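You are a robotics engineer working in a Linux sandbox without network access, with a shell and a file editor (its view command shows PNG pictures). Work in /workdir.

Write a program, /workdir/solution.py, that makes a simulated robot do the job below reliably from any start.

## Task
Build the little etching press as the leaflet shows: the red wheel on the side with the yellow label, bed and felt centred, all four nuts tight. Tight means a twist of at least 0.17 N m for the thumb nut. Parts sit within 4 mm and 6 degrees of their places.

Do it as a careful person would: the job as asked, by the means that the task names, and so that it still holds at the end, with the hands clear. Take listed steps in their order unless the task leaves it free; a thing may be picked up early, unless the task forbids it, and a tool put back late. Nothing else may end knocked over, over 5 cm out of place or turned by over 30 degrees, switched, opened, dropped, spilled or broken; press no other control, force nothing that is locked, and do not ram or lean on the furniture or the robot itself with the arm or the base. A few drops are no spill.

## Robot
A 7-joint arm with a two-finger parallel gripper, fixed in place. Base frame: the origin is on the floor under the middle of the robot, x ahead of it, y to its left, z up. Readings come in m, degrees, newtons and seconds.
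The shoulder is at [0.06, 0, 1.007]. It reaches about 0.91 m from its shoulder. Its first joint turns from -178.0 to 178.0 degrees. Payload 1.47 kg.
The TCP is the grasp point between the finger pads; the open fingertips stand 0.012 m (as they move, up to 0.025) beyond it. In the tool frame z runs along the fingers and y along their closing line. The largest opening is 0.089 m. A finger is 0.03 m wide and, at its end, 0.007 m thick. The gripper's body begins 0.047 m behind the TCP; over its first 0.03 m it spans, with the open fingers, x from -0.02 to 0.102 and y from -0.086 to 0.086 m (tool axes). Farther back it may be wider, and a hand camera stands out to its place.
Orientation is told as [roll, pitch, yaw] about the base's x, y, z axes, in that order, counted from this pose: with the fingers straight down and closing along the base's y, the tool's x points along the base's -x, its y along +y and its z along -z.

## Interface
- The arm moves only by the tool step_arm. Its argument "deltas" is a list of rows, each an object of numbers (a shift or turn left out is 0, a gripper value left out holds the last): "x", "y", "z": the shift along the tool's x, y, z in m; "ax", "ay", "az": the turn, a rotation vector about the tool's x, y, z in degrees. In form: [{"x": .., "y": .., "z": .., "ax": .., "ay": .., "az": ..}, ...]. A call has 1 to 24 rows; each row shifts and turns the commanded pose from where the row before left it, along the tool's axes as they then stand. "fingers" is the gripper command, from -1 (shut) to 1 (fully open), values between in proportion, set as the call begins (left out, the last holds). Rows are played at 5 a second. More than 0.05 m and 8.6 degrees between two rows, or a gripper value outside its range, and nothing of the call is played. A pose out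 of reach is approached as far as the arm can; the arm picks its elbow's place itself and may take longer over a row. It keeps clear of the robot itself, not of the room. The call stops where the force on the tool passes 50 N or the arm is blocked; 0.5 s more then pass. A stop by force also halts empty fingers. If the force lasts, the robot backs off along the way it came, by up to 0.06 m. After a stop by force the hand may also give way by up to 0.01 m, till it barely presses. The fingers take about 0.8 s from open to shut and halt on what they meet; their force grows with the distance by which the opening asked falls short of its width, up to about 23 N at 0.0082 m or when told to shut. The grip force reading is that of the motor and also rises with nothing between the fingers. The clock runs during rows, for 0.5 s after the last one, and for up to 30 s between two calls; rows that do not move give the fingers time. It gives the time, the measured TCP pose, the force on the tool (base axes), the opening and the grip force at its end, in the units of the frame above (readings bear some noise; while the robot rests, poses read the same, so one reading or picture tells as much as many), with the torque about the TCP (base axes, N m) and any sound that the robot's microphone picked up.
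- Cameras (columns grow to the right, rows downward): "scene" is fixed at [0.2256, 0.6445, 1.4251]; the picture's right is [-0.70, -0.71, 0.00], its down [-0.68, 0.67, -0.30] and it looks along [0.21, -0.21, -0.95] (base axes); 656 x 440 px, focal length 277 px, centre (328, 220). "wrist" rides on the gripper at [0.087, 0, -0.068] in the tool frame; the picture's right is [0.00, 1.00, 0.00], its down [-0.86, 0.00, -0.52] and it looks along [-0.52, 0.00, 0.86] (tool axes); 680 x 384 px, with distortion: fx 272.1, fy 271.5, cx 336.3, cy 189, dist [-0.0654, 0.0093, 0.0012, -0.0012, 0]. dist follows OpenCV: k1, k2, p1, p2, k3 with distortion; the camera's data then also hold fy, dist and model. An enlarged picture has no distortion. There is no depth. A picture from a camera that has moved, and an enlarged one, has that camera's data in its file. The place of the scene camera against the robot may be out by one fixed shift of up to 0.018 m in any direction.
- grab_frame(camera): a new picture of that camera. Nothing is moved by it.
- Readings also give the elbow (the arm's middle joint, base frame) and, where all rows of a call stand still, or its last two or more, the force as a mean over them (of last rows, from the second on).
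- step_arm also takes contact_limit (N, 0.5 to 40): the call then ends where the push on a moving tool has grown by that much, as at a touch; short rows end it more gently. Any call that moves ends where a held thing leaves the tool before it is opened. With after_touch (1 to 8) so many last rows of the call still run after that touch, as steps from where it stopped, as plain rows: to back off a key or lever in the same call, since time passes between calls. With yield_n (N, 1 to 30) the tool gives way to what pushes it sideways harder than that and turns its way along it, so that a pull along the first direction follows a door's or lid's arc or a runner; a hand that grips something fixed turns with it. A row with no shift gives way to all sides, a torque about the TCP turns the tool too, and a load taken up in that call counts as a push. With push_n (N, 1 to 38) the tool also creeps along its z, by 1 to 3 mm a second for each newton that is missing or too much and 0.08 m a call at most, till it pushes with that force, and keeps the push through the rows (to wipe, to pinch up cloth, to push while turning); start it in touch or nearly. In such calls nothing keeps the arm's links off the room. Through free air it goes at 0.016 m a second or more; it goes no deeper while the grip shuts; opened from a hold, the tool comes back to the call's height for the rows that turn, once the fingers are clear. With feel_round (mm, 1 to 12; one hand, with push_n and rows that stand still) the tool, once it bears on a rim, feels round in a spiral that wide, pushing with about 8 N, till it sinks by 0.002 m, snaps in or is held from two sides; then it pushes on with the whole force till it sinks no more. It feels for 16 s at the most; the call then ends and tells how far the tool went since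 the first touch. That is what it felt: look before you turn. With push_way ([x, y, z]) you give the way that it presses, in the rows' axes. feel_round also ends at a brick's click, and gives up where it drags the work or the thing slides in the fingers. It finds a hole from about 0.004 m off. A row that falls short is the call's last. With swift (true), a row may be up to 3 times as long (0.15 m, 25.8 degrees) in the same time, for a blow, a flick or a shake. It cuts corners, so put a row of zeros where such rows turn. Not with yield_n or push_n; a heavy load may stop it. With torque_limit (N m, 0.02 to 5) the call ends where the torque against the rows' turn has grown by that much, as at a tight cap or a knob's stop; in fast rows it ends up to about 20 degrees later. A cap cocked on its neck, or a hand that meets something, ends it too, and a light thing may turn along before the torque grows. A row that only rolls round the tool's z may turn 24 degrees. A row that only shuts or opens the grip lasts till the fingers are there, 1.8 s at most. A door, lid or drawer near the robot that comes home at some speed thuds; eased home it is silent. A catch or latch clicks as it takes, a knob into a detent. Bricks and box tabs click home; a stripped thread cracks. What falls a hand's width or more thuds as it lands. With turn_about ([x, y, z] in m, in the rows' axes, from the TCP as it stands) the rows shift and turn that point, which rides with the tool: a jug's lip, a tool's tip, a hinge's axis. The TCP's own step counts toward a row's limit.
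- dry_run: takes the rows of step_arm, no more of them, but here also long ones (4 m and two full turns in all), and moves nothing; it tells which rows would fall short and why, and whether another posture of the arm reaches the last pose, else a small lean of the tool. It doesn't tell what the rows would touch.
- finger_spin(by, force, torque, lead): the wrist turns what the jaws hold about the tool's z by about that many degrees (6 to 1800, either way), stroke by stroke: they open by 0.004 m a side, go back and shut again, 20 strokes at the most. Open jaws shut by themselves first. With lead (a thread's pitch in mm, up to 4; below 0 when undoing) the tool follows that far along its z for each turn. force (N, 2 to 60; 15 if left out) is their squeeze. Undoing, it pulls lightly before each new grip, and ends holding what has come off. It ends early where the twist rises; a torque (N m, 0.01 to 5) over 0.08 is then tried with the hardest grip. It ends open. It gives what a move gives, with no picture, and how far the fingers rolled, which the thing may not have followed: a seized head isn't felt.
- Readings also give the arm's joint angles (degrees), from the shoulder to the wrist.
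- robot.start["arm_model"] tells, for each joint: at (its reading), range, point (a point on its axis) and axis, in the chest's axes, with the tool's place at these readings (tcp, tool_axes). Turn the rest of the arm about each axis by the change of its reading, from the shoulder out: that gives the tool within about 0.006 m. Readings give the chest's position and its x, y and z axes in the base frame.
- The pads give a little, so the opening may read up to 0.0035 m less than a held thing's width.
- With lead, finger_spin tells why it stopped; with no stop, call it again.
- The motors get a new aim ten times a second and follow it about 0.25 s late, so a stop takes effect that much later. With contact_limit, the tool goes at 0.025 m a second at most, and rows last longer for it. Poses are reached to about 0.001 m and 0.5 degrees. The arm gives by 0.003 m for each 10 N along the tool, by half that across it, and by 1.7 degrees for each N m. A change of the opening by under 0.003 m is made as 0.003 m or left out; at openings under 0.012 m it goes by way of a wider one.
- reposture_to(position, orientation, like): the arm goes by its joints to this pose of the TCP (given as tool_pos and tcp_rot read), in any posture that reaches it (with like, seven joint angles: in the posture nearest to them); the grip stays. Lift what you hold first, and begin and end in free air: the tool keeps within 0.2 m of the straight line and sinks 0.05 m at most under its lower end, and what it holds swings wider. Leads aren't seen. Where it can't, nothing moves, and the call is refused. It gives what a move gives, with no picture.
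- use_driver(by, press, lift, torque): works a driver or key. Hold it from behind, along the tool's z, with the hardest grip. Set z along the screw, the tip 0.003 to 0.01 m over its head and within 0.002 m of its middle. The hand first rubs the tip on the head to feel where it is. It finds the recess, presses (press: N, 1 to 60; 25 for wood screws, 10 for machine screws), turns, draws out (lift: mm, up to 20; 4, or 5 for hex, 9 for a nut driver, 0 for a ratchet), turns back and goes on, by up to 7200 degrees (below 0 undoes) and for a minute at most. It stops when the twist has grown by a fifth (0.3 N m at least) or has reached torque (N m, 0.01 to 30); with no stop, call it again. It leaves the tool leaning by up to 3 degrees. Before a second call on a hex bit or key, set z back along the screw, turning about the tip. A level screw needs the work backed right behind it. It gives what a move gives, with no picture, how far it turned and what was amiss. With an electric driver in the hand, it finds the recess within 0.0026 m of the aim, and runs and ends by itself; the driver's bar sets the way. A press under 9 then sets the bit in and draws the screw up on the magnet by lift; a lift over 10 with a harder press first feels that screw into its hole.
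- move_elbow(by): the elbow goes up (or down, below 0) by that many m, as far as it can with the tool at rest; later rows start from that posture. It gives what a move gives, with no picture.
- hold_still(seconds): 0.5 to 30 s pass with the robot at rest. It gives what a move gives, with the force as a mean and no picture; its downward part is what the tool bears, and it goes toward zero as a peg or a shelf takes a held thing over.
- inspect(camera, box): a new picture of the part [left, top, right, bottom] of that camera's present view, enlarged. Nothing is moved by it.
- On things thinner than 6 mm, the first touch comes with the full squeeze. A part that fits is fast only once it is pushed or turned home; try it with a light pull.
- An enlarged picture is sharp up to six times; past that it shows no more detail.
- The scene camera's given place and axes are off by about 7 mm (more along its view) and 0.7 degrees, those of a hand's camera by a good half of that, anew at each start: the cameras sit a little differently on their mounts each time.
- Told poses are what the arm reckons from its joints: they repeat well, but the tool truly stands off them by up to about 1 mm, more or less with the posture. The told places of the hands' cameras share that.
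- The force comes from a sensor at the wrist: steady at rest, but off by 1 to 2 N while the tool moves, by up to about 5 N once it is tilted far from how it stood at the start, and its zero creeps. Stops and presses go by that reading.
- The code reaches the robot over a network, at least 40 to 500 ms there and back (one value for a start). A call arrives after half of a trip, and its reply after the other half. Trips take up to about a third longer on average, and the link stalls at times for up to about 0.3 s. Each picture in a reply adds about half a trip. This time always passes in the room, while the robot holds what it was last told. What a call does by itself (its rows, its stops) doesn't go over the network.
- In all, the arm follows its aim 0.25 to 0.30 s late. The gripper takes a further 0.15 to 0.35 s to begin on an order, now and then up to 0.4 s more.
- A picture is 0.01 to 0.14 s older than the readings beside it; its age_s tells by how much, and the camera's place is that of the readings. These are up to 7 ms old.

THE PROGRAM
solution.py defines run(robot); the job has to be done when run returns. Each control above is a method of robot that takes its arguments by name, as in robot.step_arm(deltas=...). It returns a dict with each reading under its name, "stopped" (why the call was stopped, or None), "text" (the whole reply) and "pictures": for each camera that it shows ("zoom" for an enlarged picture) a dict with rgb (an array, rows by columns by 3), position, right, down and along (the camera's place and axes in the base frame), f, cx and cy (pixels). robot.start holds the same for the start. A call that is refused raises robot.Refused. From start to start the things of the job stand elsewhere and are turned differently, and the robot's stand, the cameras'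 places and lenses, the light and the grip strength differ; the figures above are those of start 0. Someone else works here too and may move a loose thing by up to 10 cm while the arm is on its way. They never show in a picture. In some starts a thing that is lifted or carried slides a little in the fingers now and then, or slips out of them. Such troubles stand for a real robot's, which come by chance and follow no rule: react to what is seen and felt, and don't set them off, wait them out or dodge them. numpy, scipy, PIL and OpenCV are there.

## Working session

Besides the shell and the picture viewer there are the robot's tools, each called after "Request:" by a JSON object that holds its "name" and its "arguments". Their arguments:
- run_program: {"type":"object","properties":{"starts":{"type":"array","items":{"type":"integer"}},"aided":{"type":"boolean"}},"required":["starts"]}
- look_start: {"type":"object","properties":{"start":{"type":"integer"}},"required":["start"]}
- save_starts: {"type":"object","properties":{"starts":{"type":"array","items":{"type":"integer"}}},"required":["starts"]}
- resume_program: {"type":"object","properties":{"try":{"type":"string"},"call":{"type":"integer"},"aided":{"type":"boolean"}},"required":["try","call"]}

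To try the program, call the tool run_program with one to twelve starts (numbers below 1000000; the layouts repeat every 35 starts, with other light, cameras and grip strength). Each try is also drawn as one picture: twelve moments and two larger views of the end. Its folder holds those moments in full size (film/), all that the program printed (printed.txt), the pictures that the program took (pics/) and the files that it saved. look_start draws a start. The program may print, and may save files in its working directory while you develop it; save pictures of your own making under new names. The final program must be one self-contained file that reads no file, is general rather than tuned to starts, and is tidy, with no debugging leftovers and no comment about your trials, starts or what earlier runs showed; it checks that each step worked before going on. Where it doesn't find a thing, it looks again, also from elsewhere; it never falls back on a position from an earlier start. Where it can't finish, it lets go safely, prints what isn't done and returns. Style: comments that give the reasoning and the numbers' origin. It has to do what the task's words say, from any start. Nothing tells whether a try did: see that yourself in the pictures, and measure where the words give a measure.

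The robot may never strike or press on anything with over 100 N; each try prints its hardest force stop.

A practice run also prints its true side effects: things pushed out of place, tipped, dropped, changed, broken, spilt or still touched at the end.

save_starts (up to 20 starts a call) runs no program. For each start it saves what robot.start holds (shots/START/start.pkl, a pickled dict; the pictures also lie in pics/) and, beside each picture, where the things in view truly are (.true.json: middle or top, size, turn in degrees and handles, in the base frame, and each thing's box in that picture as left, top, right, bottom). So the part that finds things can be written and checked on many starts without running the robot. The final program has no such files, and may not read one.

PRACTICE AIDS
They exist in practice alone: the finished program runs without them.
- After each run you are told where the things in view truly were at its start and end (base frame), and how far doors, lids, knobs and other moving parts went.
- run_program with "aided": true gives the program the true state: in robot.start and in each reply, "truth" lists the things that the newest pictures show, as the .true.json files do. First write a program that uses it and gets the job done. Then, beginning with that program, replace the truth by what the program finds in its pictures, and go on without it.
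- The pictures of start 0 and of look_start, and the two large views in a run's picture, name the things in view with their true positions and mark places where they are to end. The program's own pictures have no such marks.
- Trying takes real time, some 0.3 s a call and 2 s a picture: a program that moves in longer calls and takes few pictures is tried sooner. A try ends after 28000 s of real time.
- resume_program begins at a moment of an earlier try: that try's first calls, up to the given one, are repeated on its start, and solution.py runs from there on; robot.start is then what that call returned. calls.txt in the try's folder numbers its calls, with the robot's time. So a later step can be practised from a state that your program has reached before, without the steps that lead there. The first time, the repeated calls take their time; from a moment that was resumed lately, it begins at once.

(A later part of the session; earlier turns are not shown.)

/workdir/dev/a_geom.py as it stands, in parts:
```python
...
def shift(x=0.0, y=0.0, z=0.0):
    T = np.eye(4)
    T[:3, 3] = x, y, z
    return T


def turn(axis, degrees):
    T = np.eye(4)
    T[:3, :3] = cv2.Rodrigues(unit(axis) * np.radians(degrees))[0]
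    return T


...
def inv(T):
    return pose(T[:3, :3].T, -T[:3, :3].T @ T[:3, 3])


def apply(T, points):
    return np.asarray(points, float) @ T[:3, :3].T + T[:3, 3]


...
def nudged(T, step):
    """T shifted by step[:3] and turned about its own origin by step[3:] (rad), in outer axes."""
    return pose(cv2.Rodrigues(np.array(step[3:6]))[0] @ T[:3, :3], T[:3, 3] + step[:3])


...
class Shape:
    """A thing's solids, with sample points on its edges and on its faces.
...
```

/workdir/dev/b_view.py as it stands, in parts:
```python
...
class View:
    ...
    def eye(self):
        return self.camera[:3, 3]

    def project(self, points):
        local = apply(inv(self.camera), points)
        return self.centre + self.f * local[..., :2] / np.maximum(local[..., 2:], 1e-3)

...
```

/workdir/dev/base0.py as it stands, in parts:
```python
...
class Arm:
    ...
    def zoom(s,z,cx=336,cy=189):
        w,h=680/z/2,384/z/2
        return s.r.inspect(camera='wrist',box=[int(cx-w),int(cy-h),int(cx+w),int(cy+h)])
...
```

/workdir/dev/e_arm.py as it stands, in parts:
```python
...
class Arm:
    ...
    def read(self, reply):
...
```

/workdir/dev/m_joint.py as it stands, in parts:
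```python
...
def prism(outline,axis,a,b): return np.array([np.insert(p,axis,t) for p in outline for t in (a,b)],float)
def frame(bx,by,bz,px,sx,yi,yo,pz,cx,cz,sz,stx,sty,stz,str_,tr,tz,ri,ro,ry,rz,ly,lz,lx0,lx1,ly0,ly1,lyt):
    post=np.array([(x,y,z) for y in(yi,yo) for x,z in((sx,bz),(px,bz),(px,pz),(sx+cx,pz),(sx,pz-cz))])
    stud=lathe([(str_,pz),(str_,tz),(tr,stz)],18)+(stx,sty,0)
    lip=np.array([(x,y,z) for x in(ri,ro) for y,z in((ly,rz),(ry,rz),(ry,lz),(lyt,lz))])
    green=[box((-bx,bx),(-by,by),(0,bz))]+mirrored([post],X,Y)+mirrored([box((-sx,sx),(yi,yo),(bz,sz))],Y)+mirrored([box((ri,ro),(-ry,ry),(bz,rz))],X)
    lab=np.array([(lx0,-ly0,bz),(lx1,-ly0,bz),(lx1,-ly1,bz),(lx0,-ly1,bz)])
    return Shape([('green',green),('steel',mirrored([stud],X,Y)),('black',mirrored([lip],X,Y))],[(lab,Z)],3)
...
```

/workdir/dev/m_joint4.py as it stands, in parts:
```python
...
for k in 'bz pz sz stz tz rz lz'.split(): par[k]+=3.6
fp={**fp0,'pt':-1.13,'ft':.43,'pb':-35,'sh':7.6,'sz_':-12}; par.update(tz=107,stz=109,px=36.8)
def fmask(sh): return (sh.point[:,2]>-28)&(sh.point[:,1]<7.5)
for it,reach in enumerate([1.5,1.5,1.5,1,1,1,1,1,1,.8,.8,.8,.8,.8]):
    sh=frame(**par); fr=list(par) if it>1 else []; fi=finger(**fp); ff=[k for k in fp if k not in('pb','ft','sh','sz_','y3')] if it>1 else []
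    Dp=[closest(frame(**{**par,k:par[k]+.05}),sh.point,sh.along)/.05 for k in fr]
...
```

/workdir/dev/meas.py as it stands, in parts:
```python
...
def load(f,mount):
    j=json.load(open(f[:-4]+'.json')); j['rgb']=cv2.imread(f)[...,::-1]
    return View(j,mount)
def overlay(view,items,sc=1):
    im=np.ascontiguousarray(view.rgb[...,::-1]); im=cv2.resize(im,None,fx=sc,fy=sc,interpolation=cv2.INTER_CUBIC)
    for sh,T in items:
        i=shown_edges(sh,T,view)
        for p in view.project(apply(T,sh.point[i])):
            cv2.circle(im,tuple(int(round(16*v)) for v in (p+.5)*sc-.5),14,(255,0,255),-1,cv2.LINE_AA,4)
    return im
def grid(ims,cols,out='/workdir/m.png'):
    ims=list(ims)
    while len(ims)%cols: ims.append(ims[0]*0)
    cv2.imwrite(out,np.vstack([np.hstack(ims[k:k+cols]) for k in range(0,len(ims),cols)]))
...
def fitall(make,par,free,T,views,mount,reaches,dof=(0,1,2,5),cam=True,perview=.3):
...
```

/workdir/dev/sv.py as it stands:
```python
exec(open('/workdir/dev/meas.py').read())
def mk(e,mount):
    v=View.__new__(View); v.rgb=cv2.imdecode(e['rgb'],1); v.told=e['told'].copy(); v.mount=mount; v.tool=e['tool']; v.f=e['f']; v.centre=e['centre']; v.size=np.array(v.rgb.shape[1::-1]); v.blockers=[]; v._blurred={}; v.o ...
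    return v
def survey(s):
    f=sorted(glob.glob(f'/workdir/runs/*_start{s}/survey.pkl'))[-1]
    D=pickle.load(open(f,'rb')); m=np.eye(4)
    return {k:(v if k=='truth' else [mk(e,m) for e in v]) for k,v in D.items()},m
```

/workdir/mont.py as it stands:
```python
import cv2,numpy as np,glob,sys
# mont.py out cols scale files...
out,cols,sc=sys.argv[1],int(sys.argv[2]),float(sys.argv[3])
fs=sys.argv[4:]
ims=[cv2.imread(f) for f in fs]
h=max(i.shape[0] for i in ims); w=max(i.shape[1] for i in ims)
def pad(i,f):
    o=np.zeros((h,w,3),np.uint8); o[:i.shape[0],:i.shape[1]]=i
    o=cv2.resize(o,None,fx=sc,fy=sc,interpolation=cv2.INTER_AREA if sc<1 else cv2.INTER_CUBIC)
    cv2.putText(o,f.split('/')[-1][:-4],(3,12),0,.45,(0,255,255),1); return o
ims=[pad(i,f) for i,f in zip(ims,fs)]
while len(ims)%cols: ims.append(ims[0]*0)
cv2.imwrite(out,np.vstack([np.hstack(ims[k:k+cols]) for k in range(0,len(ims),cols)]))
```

View /workdir/m.png

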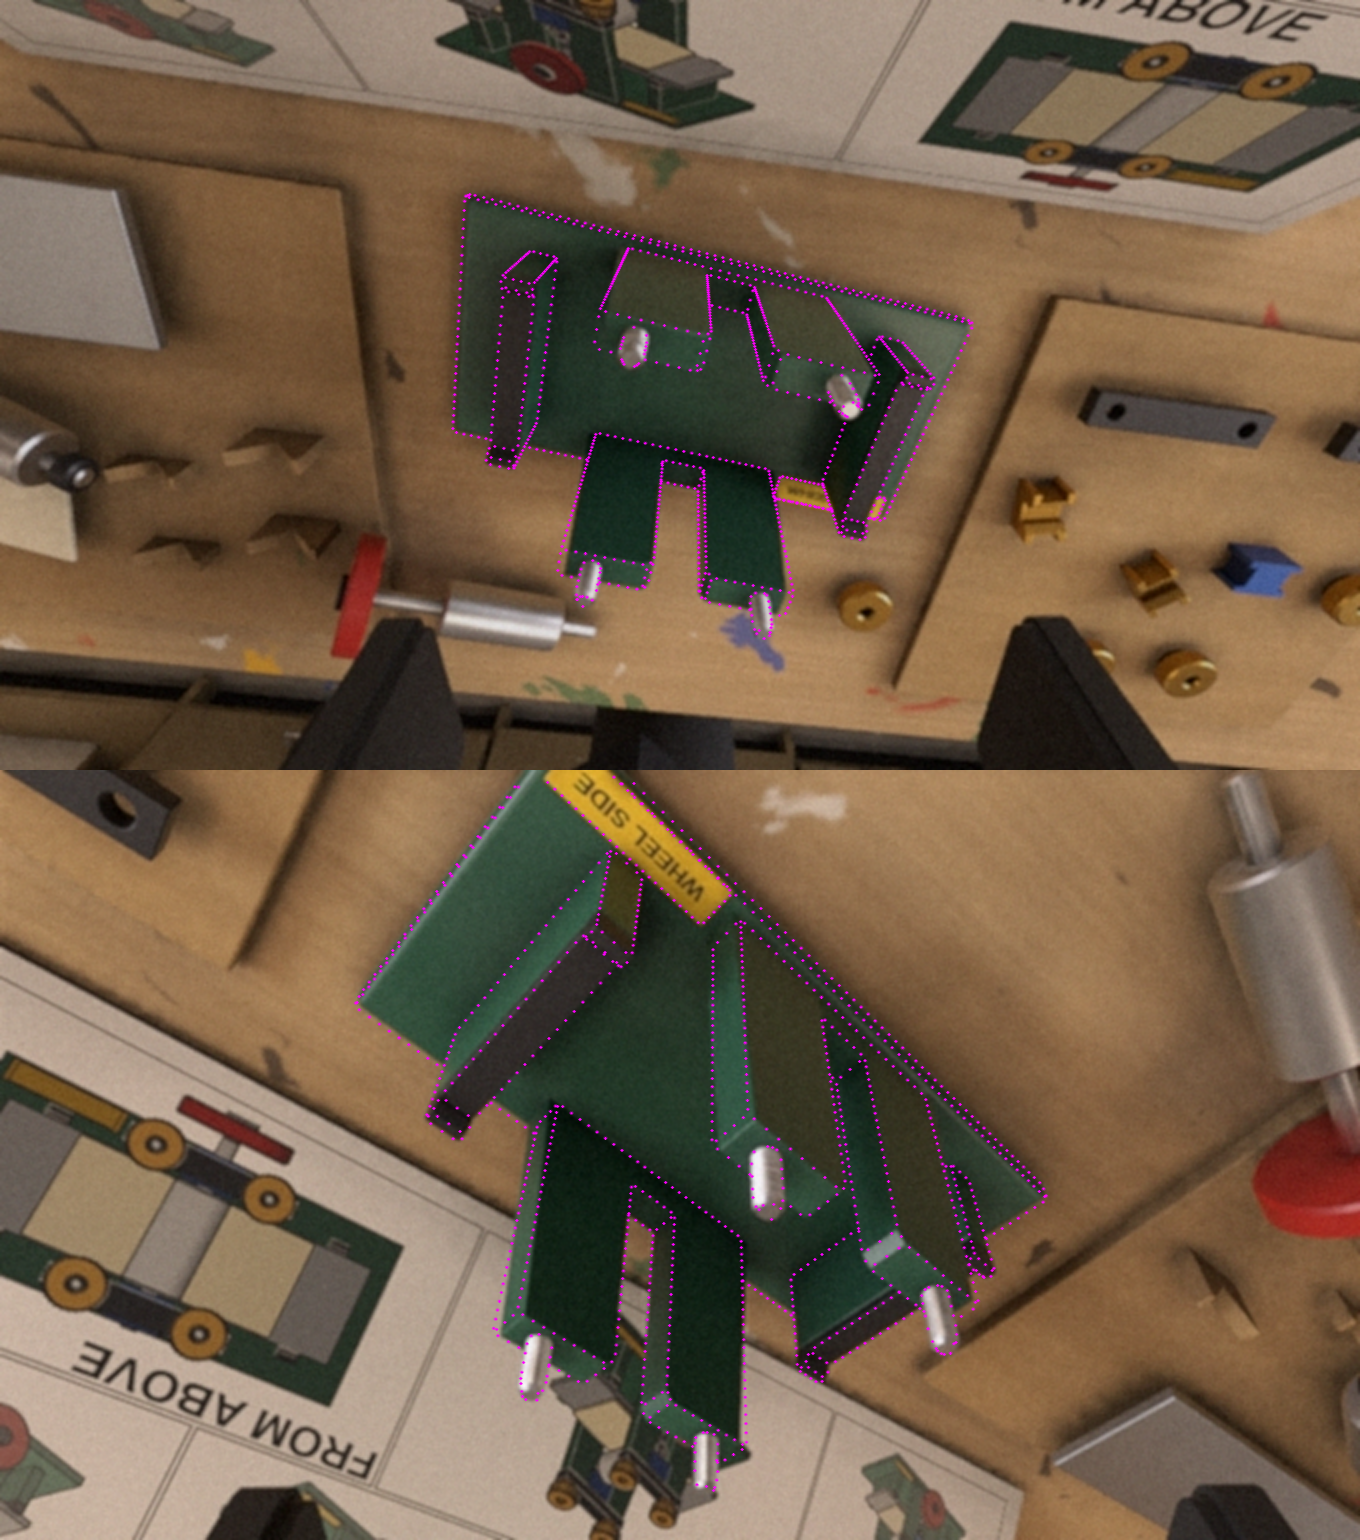

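```bash
cd /workdir; sed -i 's/^def frame(bx,/def frame(b0,bx,/; s/box((-bx,bx),(-by,by),(0,bz))/box((-bx,bx),(-by,by),(b0,bz))/' dev/m_joint.py
sed -i "s/k not in('pb','ft',/k not in('pb','ft','fr',/; s/par.update(tz=107,stz=109,px=36.8)/par.update(tz=107,stz=109,px=36,b0=3.3)/; s/fr=list(par) if/fr=[k for k in par if k not in ('px','tz')] if/" dev/m_joint4.py; time python3 dev/m_joint4.py | tail -13
```

```text
13 0.285 0.067
{'bx': 94.38, 'by': 45.36, 'bz': 9.58, 'px': 36.0, 'sx': 8.46, 'yi': 32.06, 'yo': 41.9, 'pz': 92.96, 'cx': 1.77, 'cz': 3.33, 'sz': 21.39, 'stx': 27.03, 'sty': 37.0, 'stz': 109.04, 'str_': 2.95, 'tr': 1.99, 'tz': 107.0, 'ri': 61.21, 'ro': 70.75, 'ry': 32.75, 'rz': 46.61, 'ly': 27.5, 'lz': 50.87, 'lx0': 42.91, 'lx1': 91.17, 'ly0': 34.02, 'ly1': 45.11, 'lyt': 29.76, 'b0': 3.19}
{'y0': 0.05, 'ph': 14.62, 'pt': -1.04, 'pb': -35.0, 'pr': 2.62, 'y1': 2.16, 'fh': 15.77, 'ft': 0.43, 'fr': 3.85, 'y2': 7.1, 'sh': 7.6, 'sz_': -12.0, 'y3': 14.1}
0 [365. 510.] [0.364, 0.51] [ 89.5   1.2 -68.9] [ 86.3   0.3 -67.2] [ 0.16 -0.21 -0.3 ] [-0.    0.   -0.06] [0.11 0.12 0.19]
1 [364.2 501.3] [0.363, 0.502] [ 87.5  -2.9 -68.2] [ 86.7   0.  -67.1] [-0.    0.05 -0.08] [-0.   -0.   -0.14] [0.17 0.16 0.23]
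2 [260.7 359.7] [0.261, 0.361] [ 81.8   2.8 -57.3] [ 86.6  -0.2 -67.4] [0.21 0.25 0.24] [0.   0.   0.14] [0.36 0.15 0.17]
3 [370.3 423.8] [0.371, 0.424] [ 81.4  -3.6 -65.8] [ 86.4   0.2 -67.4] [-0.24 -0.13  0.22] [-0.   -0.    0.06] [0.1  0.11 0.24]
4 [330.4 449. ] [0.33, 0.449] [ 92.5  -1.5 -74.5] [ 86.3  -0.4 -67.2] [ 0.31 -0.08  0.19] [-0.   -0.   -0.17] [0.14 0.19 0.25]
5 [318.1 457.9] [0.318, 0.458] [ 90.   -4.4 -69.6] [ 86.5  -0.3 -67.1] [ 0.13 -0.04 -0.06] [-0.   -0.    0.04] [0.21 0.22 0.19]
7 [343.5 459.7] [0.343, 0.46] [ 87.6   1.  -67.6] [ 86.1  -0.2 -67.4] [ 0.1  -0.2   0.16] [0.   0.   0.05] [0.28 0.18 0.21]
8 [226.1 400.3] [0.226, 0.4] [ 80.2   1.  -60.8] [ 86.4  -0.1 -67.4] [-0.06 -0.43 -0.06] [ 0.    0.   -0.21] [0.11 0.24 0.12]
9 [329.6 525. ] [0.329, 0.526] [ 84.7   4.6 -63.7] [ 86.5   0.4 -67.2] [0.6  0.25 0.21] [-0.   -0.   -0.22] [0.17 0.12 0.13]
13 [307.4 485.8] [0.307, 0.486] [ 86.1   0.1 -67.4] [ 86.5  -0.3 -67.2] [0.13 0.   0.06] [-0. -0.  0.] [0.2  0.17 0.17]
real	0m50.236s
user	0m48.885s
sys	0m0.841s
```

```bash
cd /workdir; cat > dev/m_f11.py <<'E'
__name__='x'
exec(open('/workdir/dev/m_joint.py').read())
par,_,_=pickle.load(open('dev/cal4.pkl','rb'))
mount=np.eye(4)
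F=sorted(glob.glob('runs/005_start11/pics/*zoom.png'))[12::3]+sorted(glob.glob('runs/006_start11/pics/*zoom.png'))[:10]
V=[load(f,mount) for f in F]
T=shift(248.1,385.6,740)@turn(Z,124.47); mount[:]=nudged(np.eye(4),np.r_[1.56,2.17,-2.15,np.radians([-.19,-.11,-.28])])
par,T=fitall(frame,par,[],T,V,mount,[3,3,2,2,1.5,1.5,1,1,1,.7,.7],dof=(0,1,5))
par,T=fitall(frame,par,[k for k in par if k not in('pz','tz')],T,V,mount,[1,1,.7,.7,.5,.5],dof=(0,1,5))
pickle.dump((par,T,mount,[v.off for v in V]),open('dev/frame_fit.pkl','wb'))
E
python3 dev/m_f11.py; python3 dev/m_parts.py
```

```text
rms 0.257 T [248.08 385.49 740.  ] [  0.     0.   124.57] mount [1.35 2.9  2.93] [-0.1  -0.07 -0.36]
rms 0.244 T [248.09 385.51 740.  ] [  0.     0.   124.57] mount [1.37 2.77 2.74] [-0.12 -0.07 -0.36]
{'bx': 94.2, 'by': 45.34, 'bz': 9.55, 'px': 36.1, 'sx': 8.42, 'yi': 32.09, 'yo': 41.95, 'pz': 92.96, 'cx': 1.9, 'cz': 3.24, 'sz': 21.45, 'stx': 27.12, 'sty': 37.05, 'stz': 109.12, 'str_': 3.03, 'tr': 2.07, 'tz': 107.0, 'ri': 61.39, 'ro': 70.86, 'ry': 32.85, 'rz': 46.43, 'ly': 27.62, 'lz': 50.8, 'lx0': 42.86, 'lx1': 91.23, 'ly0': 33.98, 'ly1': 45.07, 'lyt': 29.81, 'b0': 3.53}
rms 0.249 T [353.84 283.85 746.36] [ -0.    -0.   -18.65] mount [1.37 2.77 2.74] [-0.12 -0.07 -0.36]
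rms 0.065 T [353.21 283.73 747.4 ] [ -0.    -0.   -18.53] mount [1.37 2.77 2.74] [-0.12 -0.07 -0.36]
{'hx': 11.97, 'yo': 8.52, 'yi': 5.52, 'bx': 7.96, 'h': 15.92, 'cy': 1.12, 'cz': 1.44, 'nx': 4.3, 'nz': 7.95, 'nt': 7.2, 'nm': 12.39}
rms 0.148 T [458.92 125.6  747.11] [  0.     0.   104.77] mount [1.37 2.77 2.74] [-0.12 -0.07 -0.36]
rms 0.045 T [458.79 125.58 747.36] [  0.     0.   104.71] mount [1.37 2.77 2.74] [-0.12 -0.07 -0.36]
{'hx': 12.0, 'yo': 8.49, 'yi': 5.53, 'bx': 8.03, 'h': 16.0, 'cy': 1.05, 'cz': 2.05}
rms 0.222 T [335.68 190.69 749.36] [-0. -0. -0.] mount [1.37 2.77 2.74] [-0.12 -0.07 -0.36]
rms 0.051 T [336.98 190.88 747.25] [-0. -0. -0.] mount [1.37 2.77 2.74] [-0.12 -0.07 -0.36]
{'r': 12.55, 'rt': 11.55, 'z0': 5.88, 'z1': 14.01, 'h': 15.08, 'rh': 8.2, 'ro': 4.38, 'ri': 3.0}
rms 0.158 T [442.18 304.17 755.25] [ -0.     0.   -44.94] mount [1.37 2.77 2.74] [-0.12 -0.07 -0.36]
rms 0.089 T [441.72 304.02 756.6 ] [ -0.     0.   -44.95] mount [1.37 2.77 2.74] [-0.12 -0.07 -0.36]
{'hx': 35.9, 'hy': 6.92, 'h': 7.62, 'px': 27.31, 'r': 3.8}
rms 0.542 T [128.48 483.97 775.24] [  2.82   6.49 -46.53] mount [1.37 2.77 2.74] [-0.12 -0.07 -0.36]
rms 0.115 T [128.77 483.37 777.66] [  2.86   5.13 -46.58] mount [1.37 2.77 2.74] [-0.12 -0.07 -0.36]
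{'r': 13.05, 'b': 27.16, 'c': 1.23, 'rs': 3.32, 'e': 46.65, 'w0': 56.16, 'w1': 66.26, 'rw': 27.07, 'cw': 1.21, 'rc': 7.41, 'w2': 69.27}
rms 0.467 T [ 75.86 511.7  766.88] [ 11.97  28.66 -45.56] mount [1.37 2.77 2.74] [-0.12 -0.07 -0.36]
rms 0.091 T [ 75.81 510.46 769.23] [ 14.    32.77 -45.22] mount [1.37 2.77 2.74] [-0.12 -0.07 -0.36]
{'r': 13.05, 'b': 27.22, 'c': 1.26, 'rs': 3.29, 'e': 40.97, 'w0': 33.12, 'w1': 41.21, 'rw': 7.74, 'cw': 1.22}
rms 0.138 T [ 12.72 577.42 755.64] [ -0.     0.   -46.65] mount [1.37 2.77 2.74] [-0.12 -0.07 -0.36]
rms 0.057 T [ 12.64 577.21 756.42] [ -0.     0.   -46.66] mount [1.37 2.77 2.74] [-0.12 -0.07 -0.36]
{'hx': 55.04, 'hy': 25.98, 'h': 2.31}
```

```bash
cd /workdir; cat > dev/t1.py <<'E'
exec(open('/workdir/dev/sv.py').read())
for s in (0,2,3,8,9,10):
    D,m=survey(s)
    for t in D['truth']:
        if t['name'] in('press leaflet','roller board','fittings board') or (s==0): print(s,t)
E
python3 dev/t1.py; ls runs/006_start11/pics/*zoom.png | wc -l; python3 mont.py m.png 3 1 $(ls runs/006_start11/pics/*zoom.png | tail -n +11)
```

```text
0 {'name': 'press frame', 'centre': [0.364, 0.51, 0.795], 'size': [0.19, 0.092, 0.109], 'yaw': 133.0, 'tilt': 0, 'foot_top_z': [0.74, 0.849]}
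0 {'name': 'drive roller', 'centre': [0.233, 0.589, 0.778], 'size': [0.054, 0.116, 0.054], 'yaw': -45.0, 'tilt': 1, 'foot_top_z': [0.75, 0.806]}
0 {'name': 'press bed', 'centre': [0.217, 0.74, 0.76], 'size': [0.17, 0.054, 0.006], 'yaw': -45.0, 'tilt': 0, 'foot_top_z': [0.757, 0.763]}
0 {'name': 'felt pad', 'centre': [0.131, 0.7, 0.758], 'size': [0.11, 0.052, 0.003], 'yaw': -62.0, 'tilt': 0, 'foot_top_z': [0.757, 0.76]}
0 {'name': 'top roller', 'centre': [0.144, 0.613, 0.761], 'size': [0.026, 0.084, 0.026], 'yaw': -31.0, 'tilt': 7, 'foot_top_z': [0.746, 0.775]}
0 {'name': 'brass bearing', 'centre': [0.46, 0.431, 0.748], 'size': [0.024, 0.017, 0.016], 'yaw': -36.0, 'tilt': 0, 'foot_top_z': [0.74, 0.756]}
0 {'name': 'pressure block', 'centre': [0.486, 0.374, 0.756], 'size': [0.024, 0.017, 0.016], 'yaw': -68.0, 'tilt': 0, 'foot_top_z': [0.748, 0.764]}
0 {'name': 'yoke bar', 'centre': [0.547, 0.41, 0.761], 'size': [0.072, 0.014, 0.008], 'yaw': -45.0, 'tilt': 0, 'foot_top_z': [0.757, 0.765]}
0 {'name': 'brass bearing', 'centre': [0.519, 0.344, 0.756], 'size': [0.024, 0.017, 0.016], 'yaw': -45.0, 'tilt': 0, 'foot_top_z': [0.748, 0.764]}
0 {'name': 'pressure block', 'centre': [0.628, 0.199, 0.748], 'size': [0.024, 0.017, 0.016], 'yaw': -163.0, 'tilt': 0, 'foot_top_z': [0.74, 0.756]}
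0 {'name': 'yoke bar', 'centre': [0.622, 0.335, 0.761], 'size': [0.072, 0.014, 0.008], 'yaw': -45.0, 'tilt': 0, 'foot_top_z': [0.757, 0.765]}
0 {'name': 'thumb nut', 'centre': [0.434, 0.336, 0.755], 'size': [0.025, 0.025, 0.015], 'yaw': -45.0, 'tilt': 0, 'foot_top_z': [0.748, 0.763]}
0 {'name': 'thumb nut', 'centre': [0.467, 0.278, 0.755], 'size': [0.025, 0.025, 0.015], 'yaw': 97.0, 'tilt': 0, 'foot_top_z': [0.748, 0.763]}
0 {'name': 'thumb nut', 'centre': [0.514, 0.249, 0.755], 'size': [0.025, 0.025, 0.015], 'yaw': -4.0, 'tilt': 0, 'foot_top_z': [0.748, 0.763]}
0 {'name': 'thumb nut', 'centre': [0.586, 0.224, 0.755], 'size': [0.025, 0.025, 0.015], 'yaw': 79.0, 'tilt': 0, 'foot_top_z': [0.748, 0.763]}
0 {'name': 'roller board', 'centre': [0.189, 0.67, 0.756], 'size': [0.24, 0.21, 0.032], 'yaw': -45.0, 'tilt': 0, 'foot_top_z': [0.74, 0.772]}
2 {'name': 'fittings board', 'centre': [0.465, 0.182, 0.748], 'size': [0.22, 0.21, 0.017], 'yaw': -45.0, 'tilt': 0, 'foot_top_z': [0.74, 0.757]}
3 {'name': 'press leaflet', 'centre': [0.482, 0.56, 0.873], 'size': [0.42, 0.193, 0.265], 'yaw': -44.0, 'tilt': 0, 'foot_top_z': [0.74, 1.005]}
8 {'name': 'press leaflet', 'centre': [0.418, 0.546, 0.873], 'size': [0.42, 0.193, 0.265], 'yaw': -45.0, 'tilt': 0, 'foot_top_z': [0.74, 1.005]}
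9 {'name': 'fittings board', 'centre': [0.465, 0.323, 0.748], 'size': [0.22, 0.21, 0.017], 'yaw': -45.0, 'tilt': 0, 'foot_top_z': [0.74, 0.757]}
10 {'name': 'roller board', 'centre': [0.452, 0.437, 0.756], 'size': [0.24, 0.21, 0.032], 'yaw': -87.0, 'tilt': 0, 'foot_top_z': [0.74, 0.772]}
18
```

View /workdir/m.png

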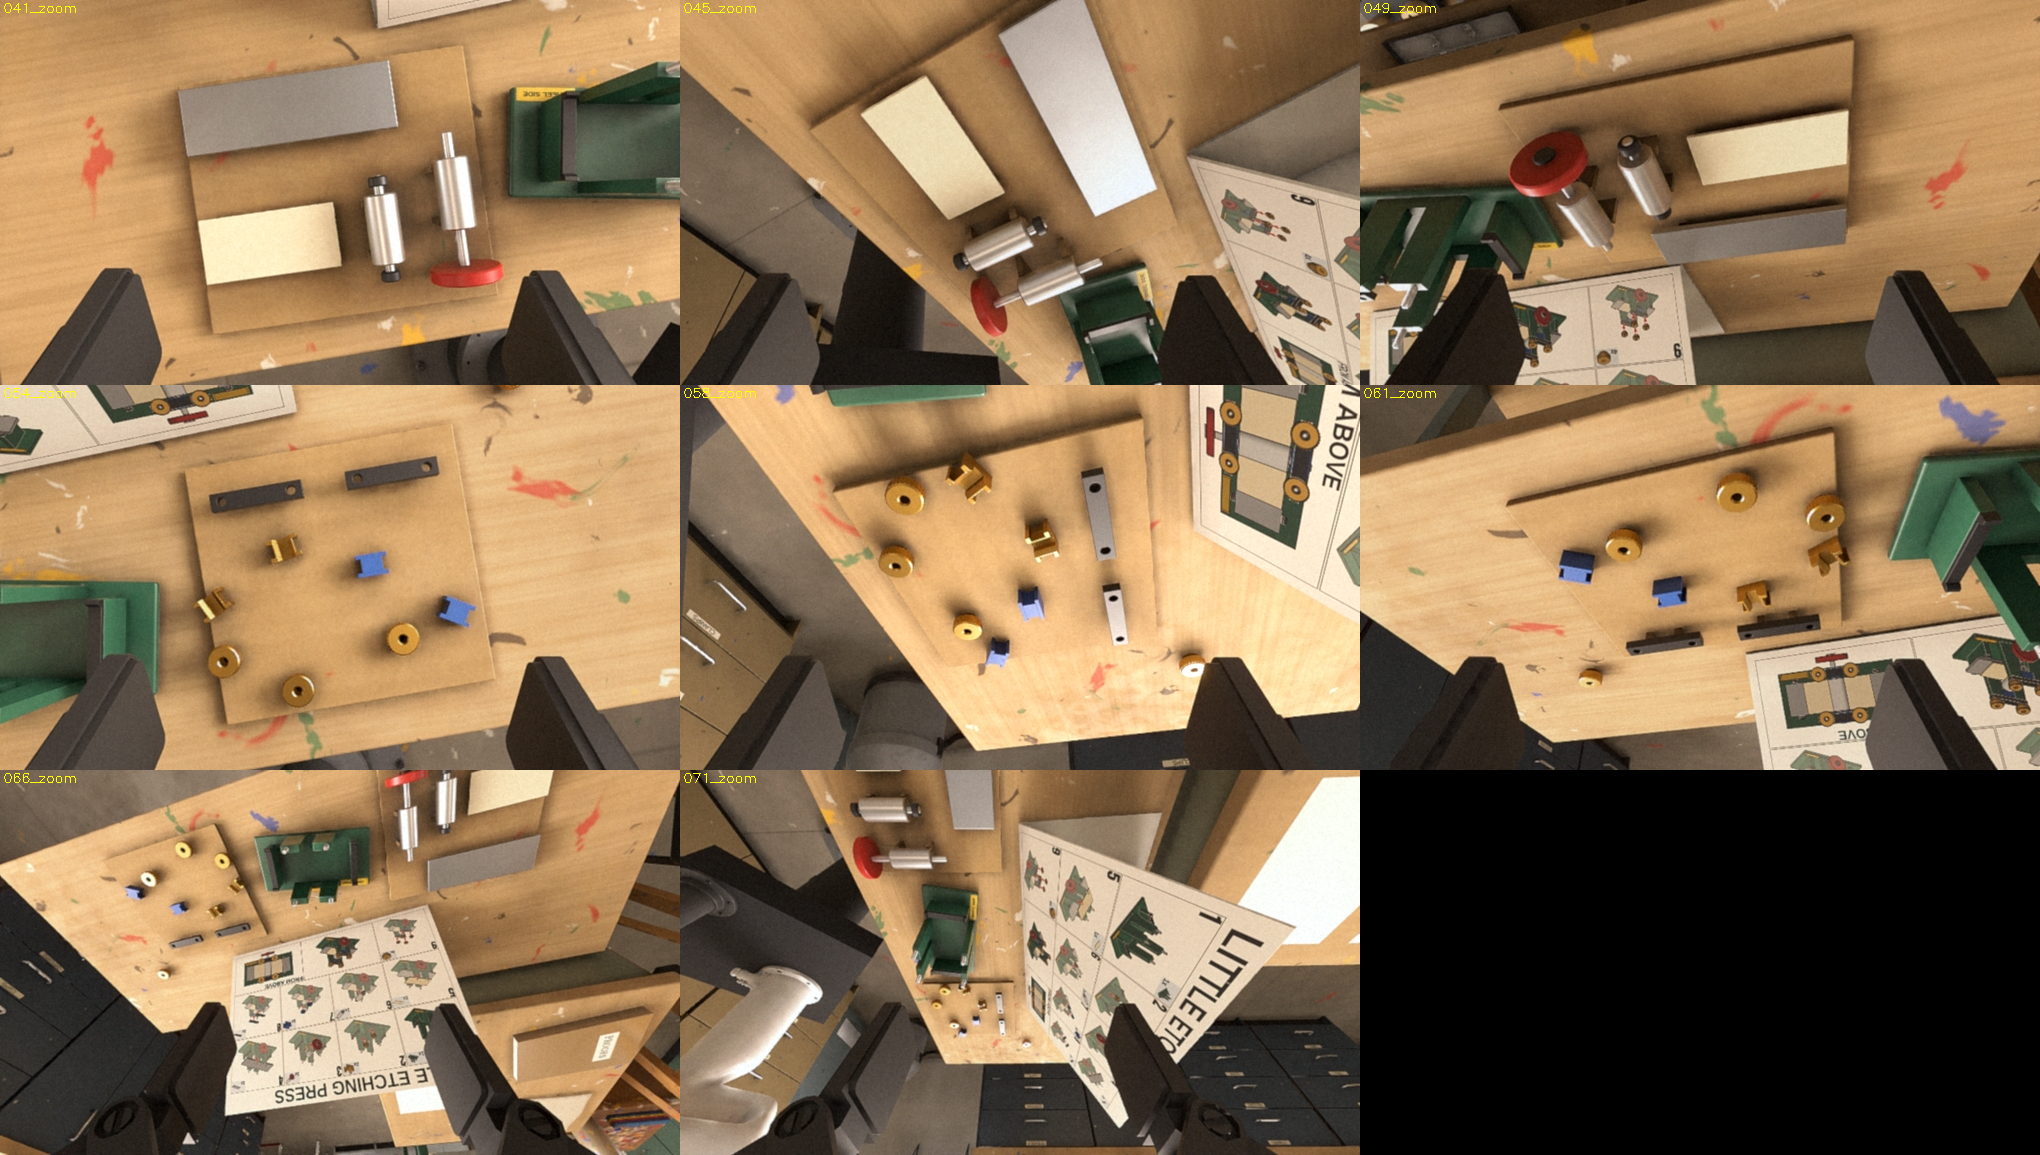

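```bash
cd /workdir; cat > dev/t1.py <<'E'
exec(open('/workdir/dev/sv.py').read())
C=pickle.load(open('dev/cal4.pkl','rb'))[2]
def ortho(v,T,xs,ys,z,k=4):
    gx,gy=np.meshgrid(np.arange(xs[0],xs[1],1/k),np.arange(ys[1],ys[0],-1/k))
    px=v.project(apply(T,np.dstack([gx,gy,gx*0+z]))).astype(np.float32)
    im=cv2.remap(v.rgb[...,::-1].copy(),px,None,cv2.INTER_CUBIC)
    for x in range(xs[0],xs[1],10): cv2.line(im,((x-xs[0])*k,0),((x-xs[0])*k,8),(0,0,0)); (x%20==0) and cv2.putText(im,str(x),((x-xs[0])*k-10,20),0,.35,(0,0,0))
    for y in range(ys[1],ys[0],-10): cv2.line(im,(0,(ys[1]-y)*k),(8,(ys[1]-y)*k),(0,0,0)); (y%20==0) and cv2.putText(im,str(y),(10,(ys[1]-y)*k+3),0,.35,(0,0,0))
    return im
ims=[]
for s in (3,13):
    D,m=survey(s); m[:]=C[s][1]
    b=[t for t in D['truth'] if t['name']=='press bed'][0]
    T=shift(1000*b['centre'][0],1000*b['centre'][1],740)@turn(Z,b['yaw'])@shift(30,-69.5)
    for v,z in ((D['pano'][2],8),(D['pano'][2],28),(D['pano'][1],28)):
        ims.append(ortho(v,T,(-130,130),(-110,40),z)); print(apply(inv(T),v.eye))
grid([ims[k] for k in (0,3,1,4,2,5)],2)
E
python3 dev/t1.py
```

```text
[ 49.53628054  28.57941736 416.75768727]
[ 49.53628054  28.57941736 416.75768727]
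[279.66431747  31.50124545 415.97105241]
[ 63.68742216  32.43338259 419.45052379]
[ 63.68742216  32.43338259 419.45052379]
[293.07153222  33.98780879 420.5493514 ]
```

View /workdir/m.png

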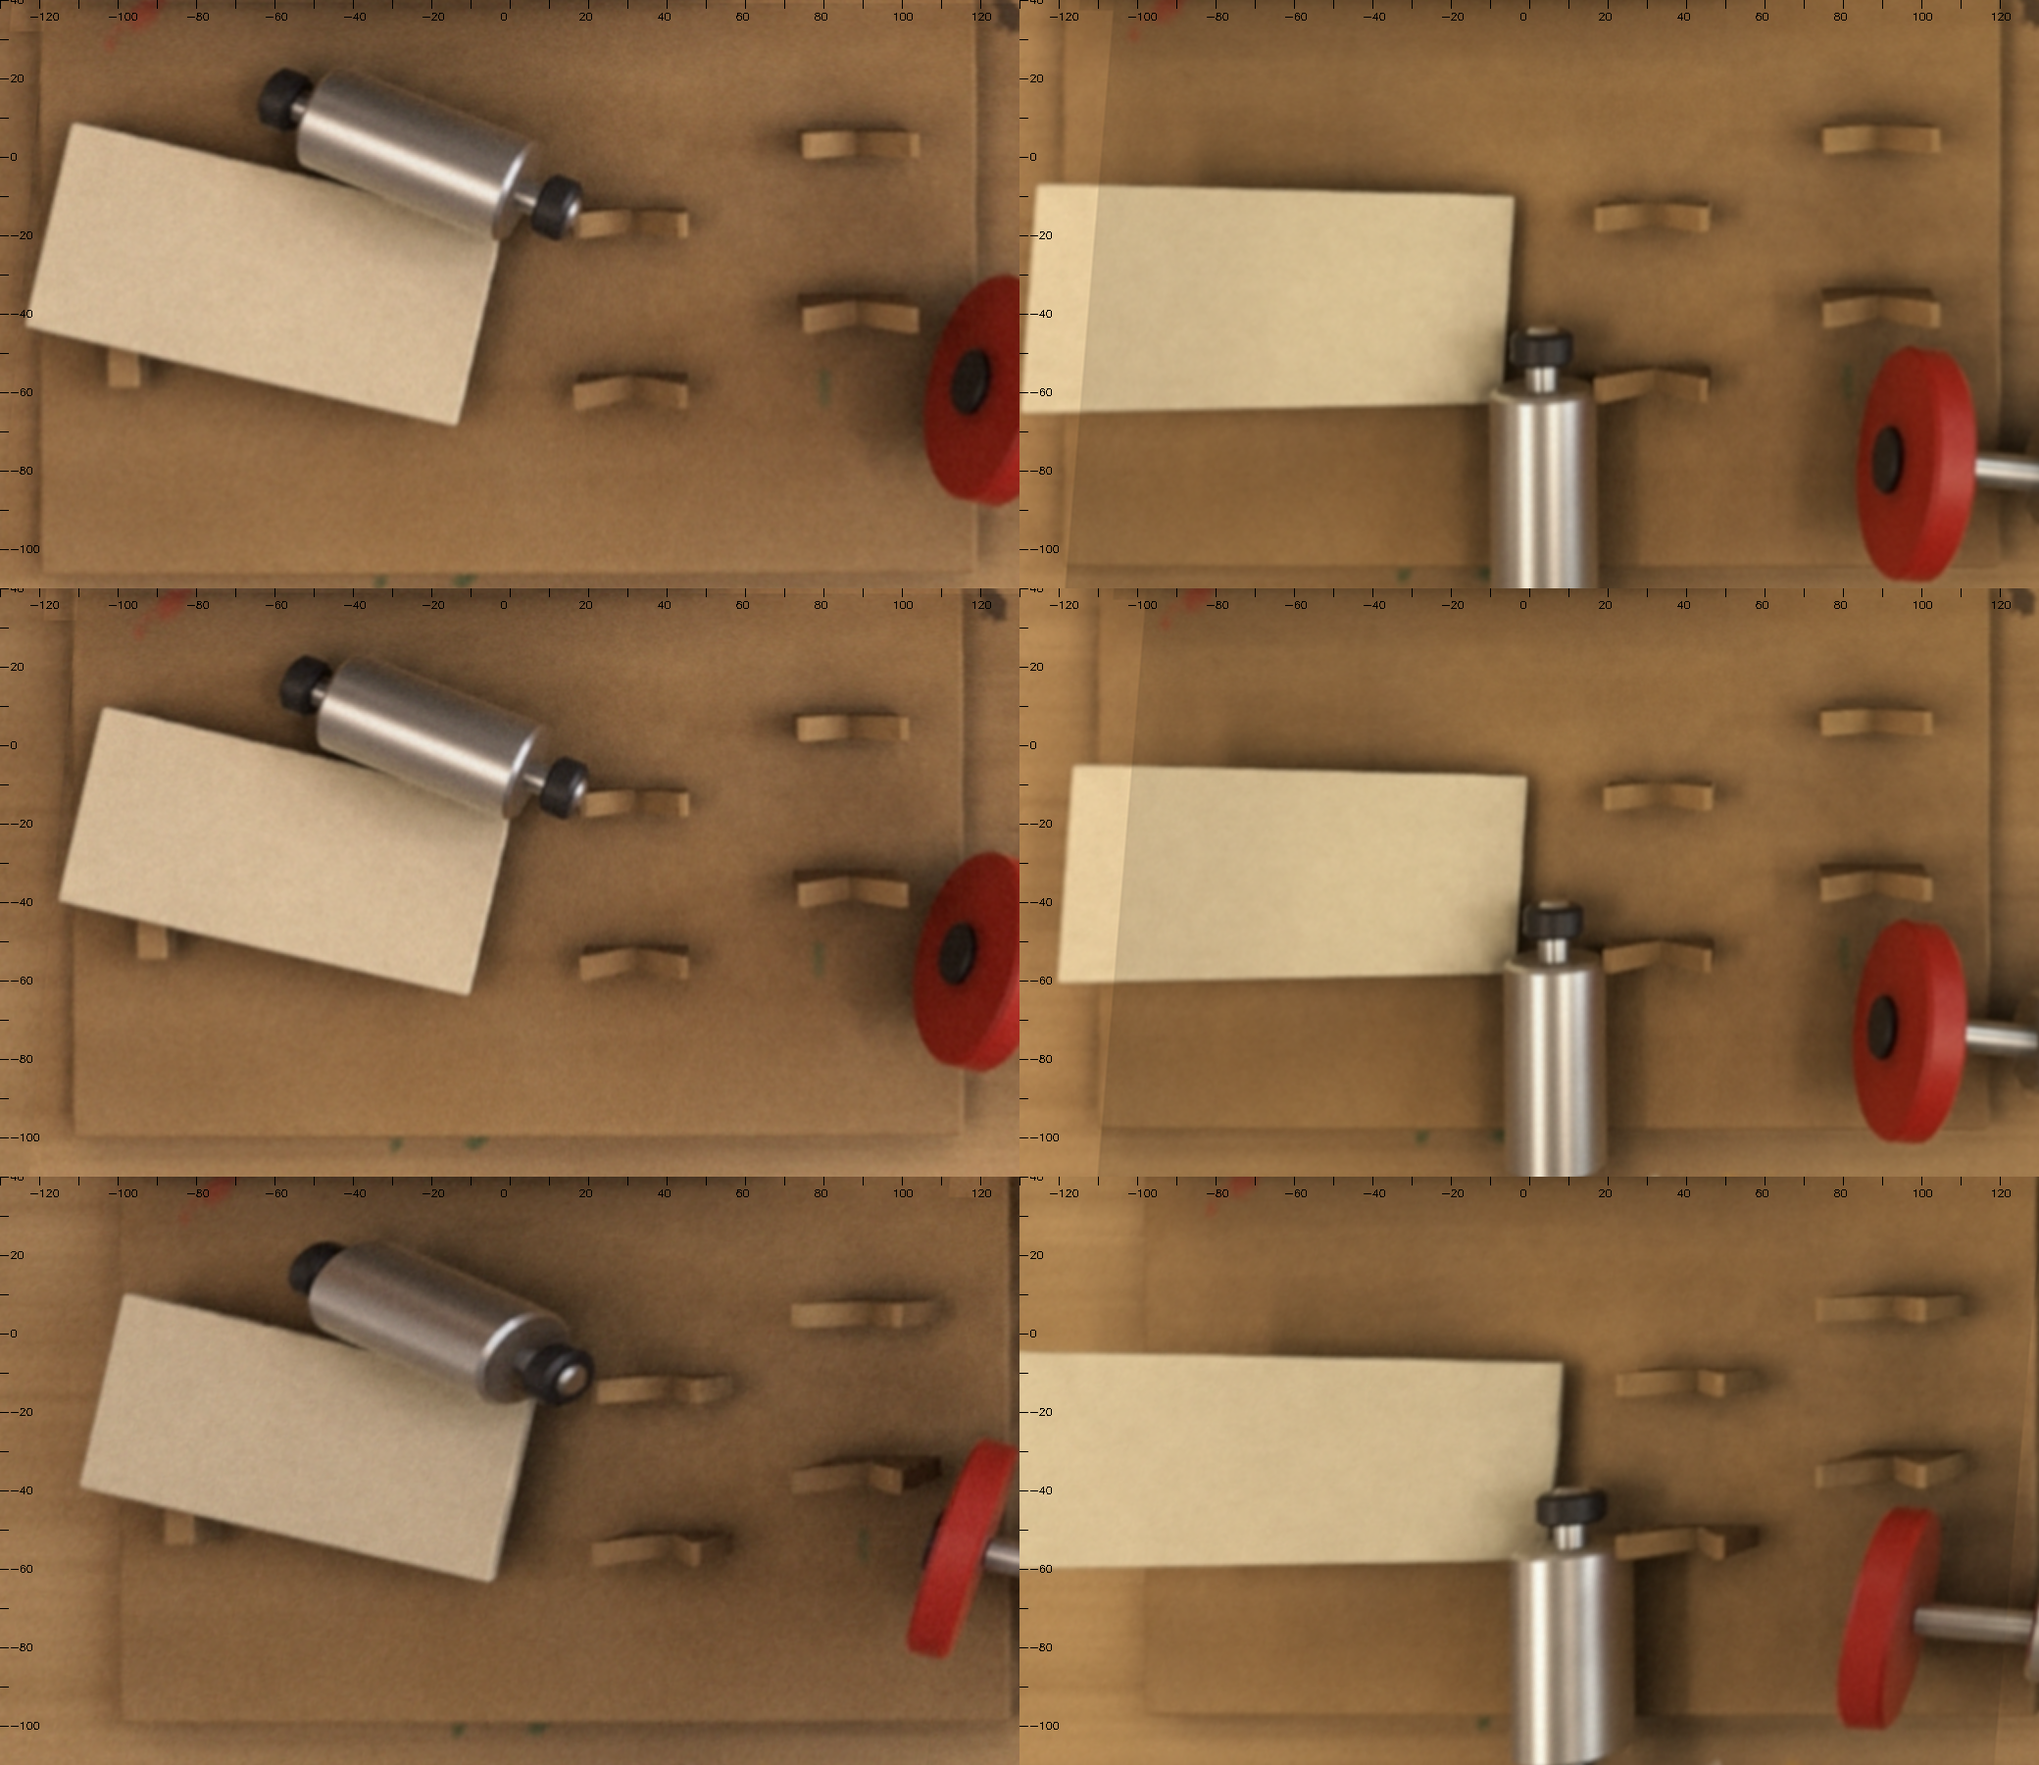

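```bash
cd /workdir; cat > dev/t1.py <<'E'
exec(open('/workdir/dev/sv.py').read())
C=pickle.load(open('dev/cal4.pkl','rb'))[2]
def leaf(hx,y0,y1,h):
    return Shape([('paper',[np.array([(x,y+d,z) for x in(-hx,hx) for y,z in((y0,0),(y1,h)) for d in(0,2)])])],spacing=5)
ims=[]
for s in (3,8):
    D,m=survey(s); m[:]=C[s][1]
    b=[t for t in D['truth'] if t['name']=='press leaflet'][0]
    T=shift(1000*b['centre'][0],1000*b['centre'][1],740)@turn(Z,b['yaw'])
    V=D['over']+D['pano']
    best=None
    par=dict(hx=210,y0=-96,y1=float(sys.argv[1]),h=264)
    ims+=[overlay(v,[(leaf(**par),T)]) for v in V[:2]]
grid(ims,2)
E
python3 dev/t1.py 45
```

```text
(no output)
```

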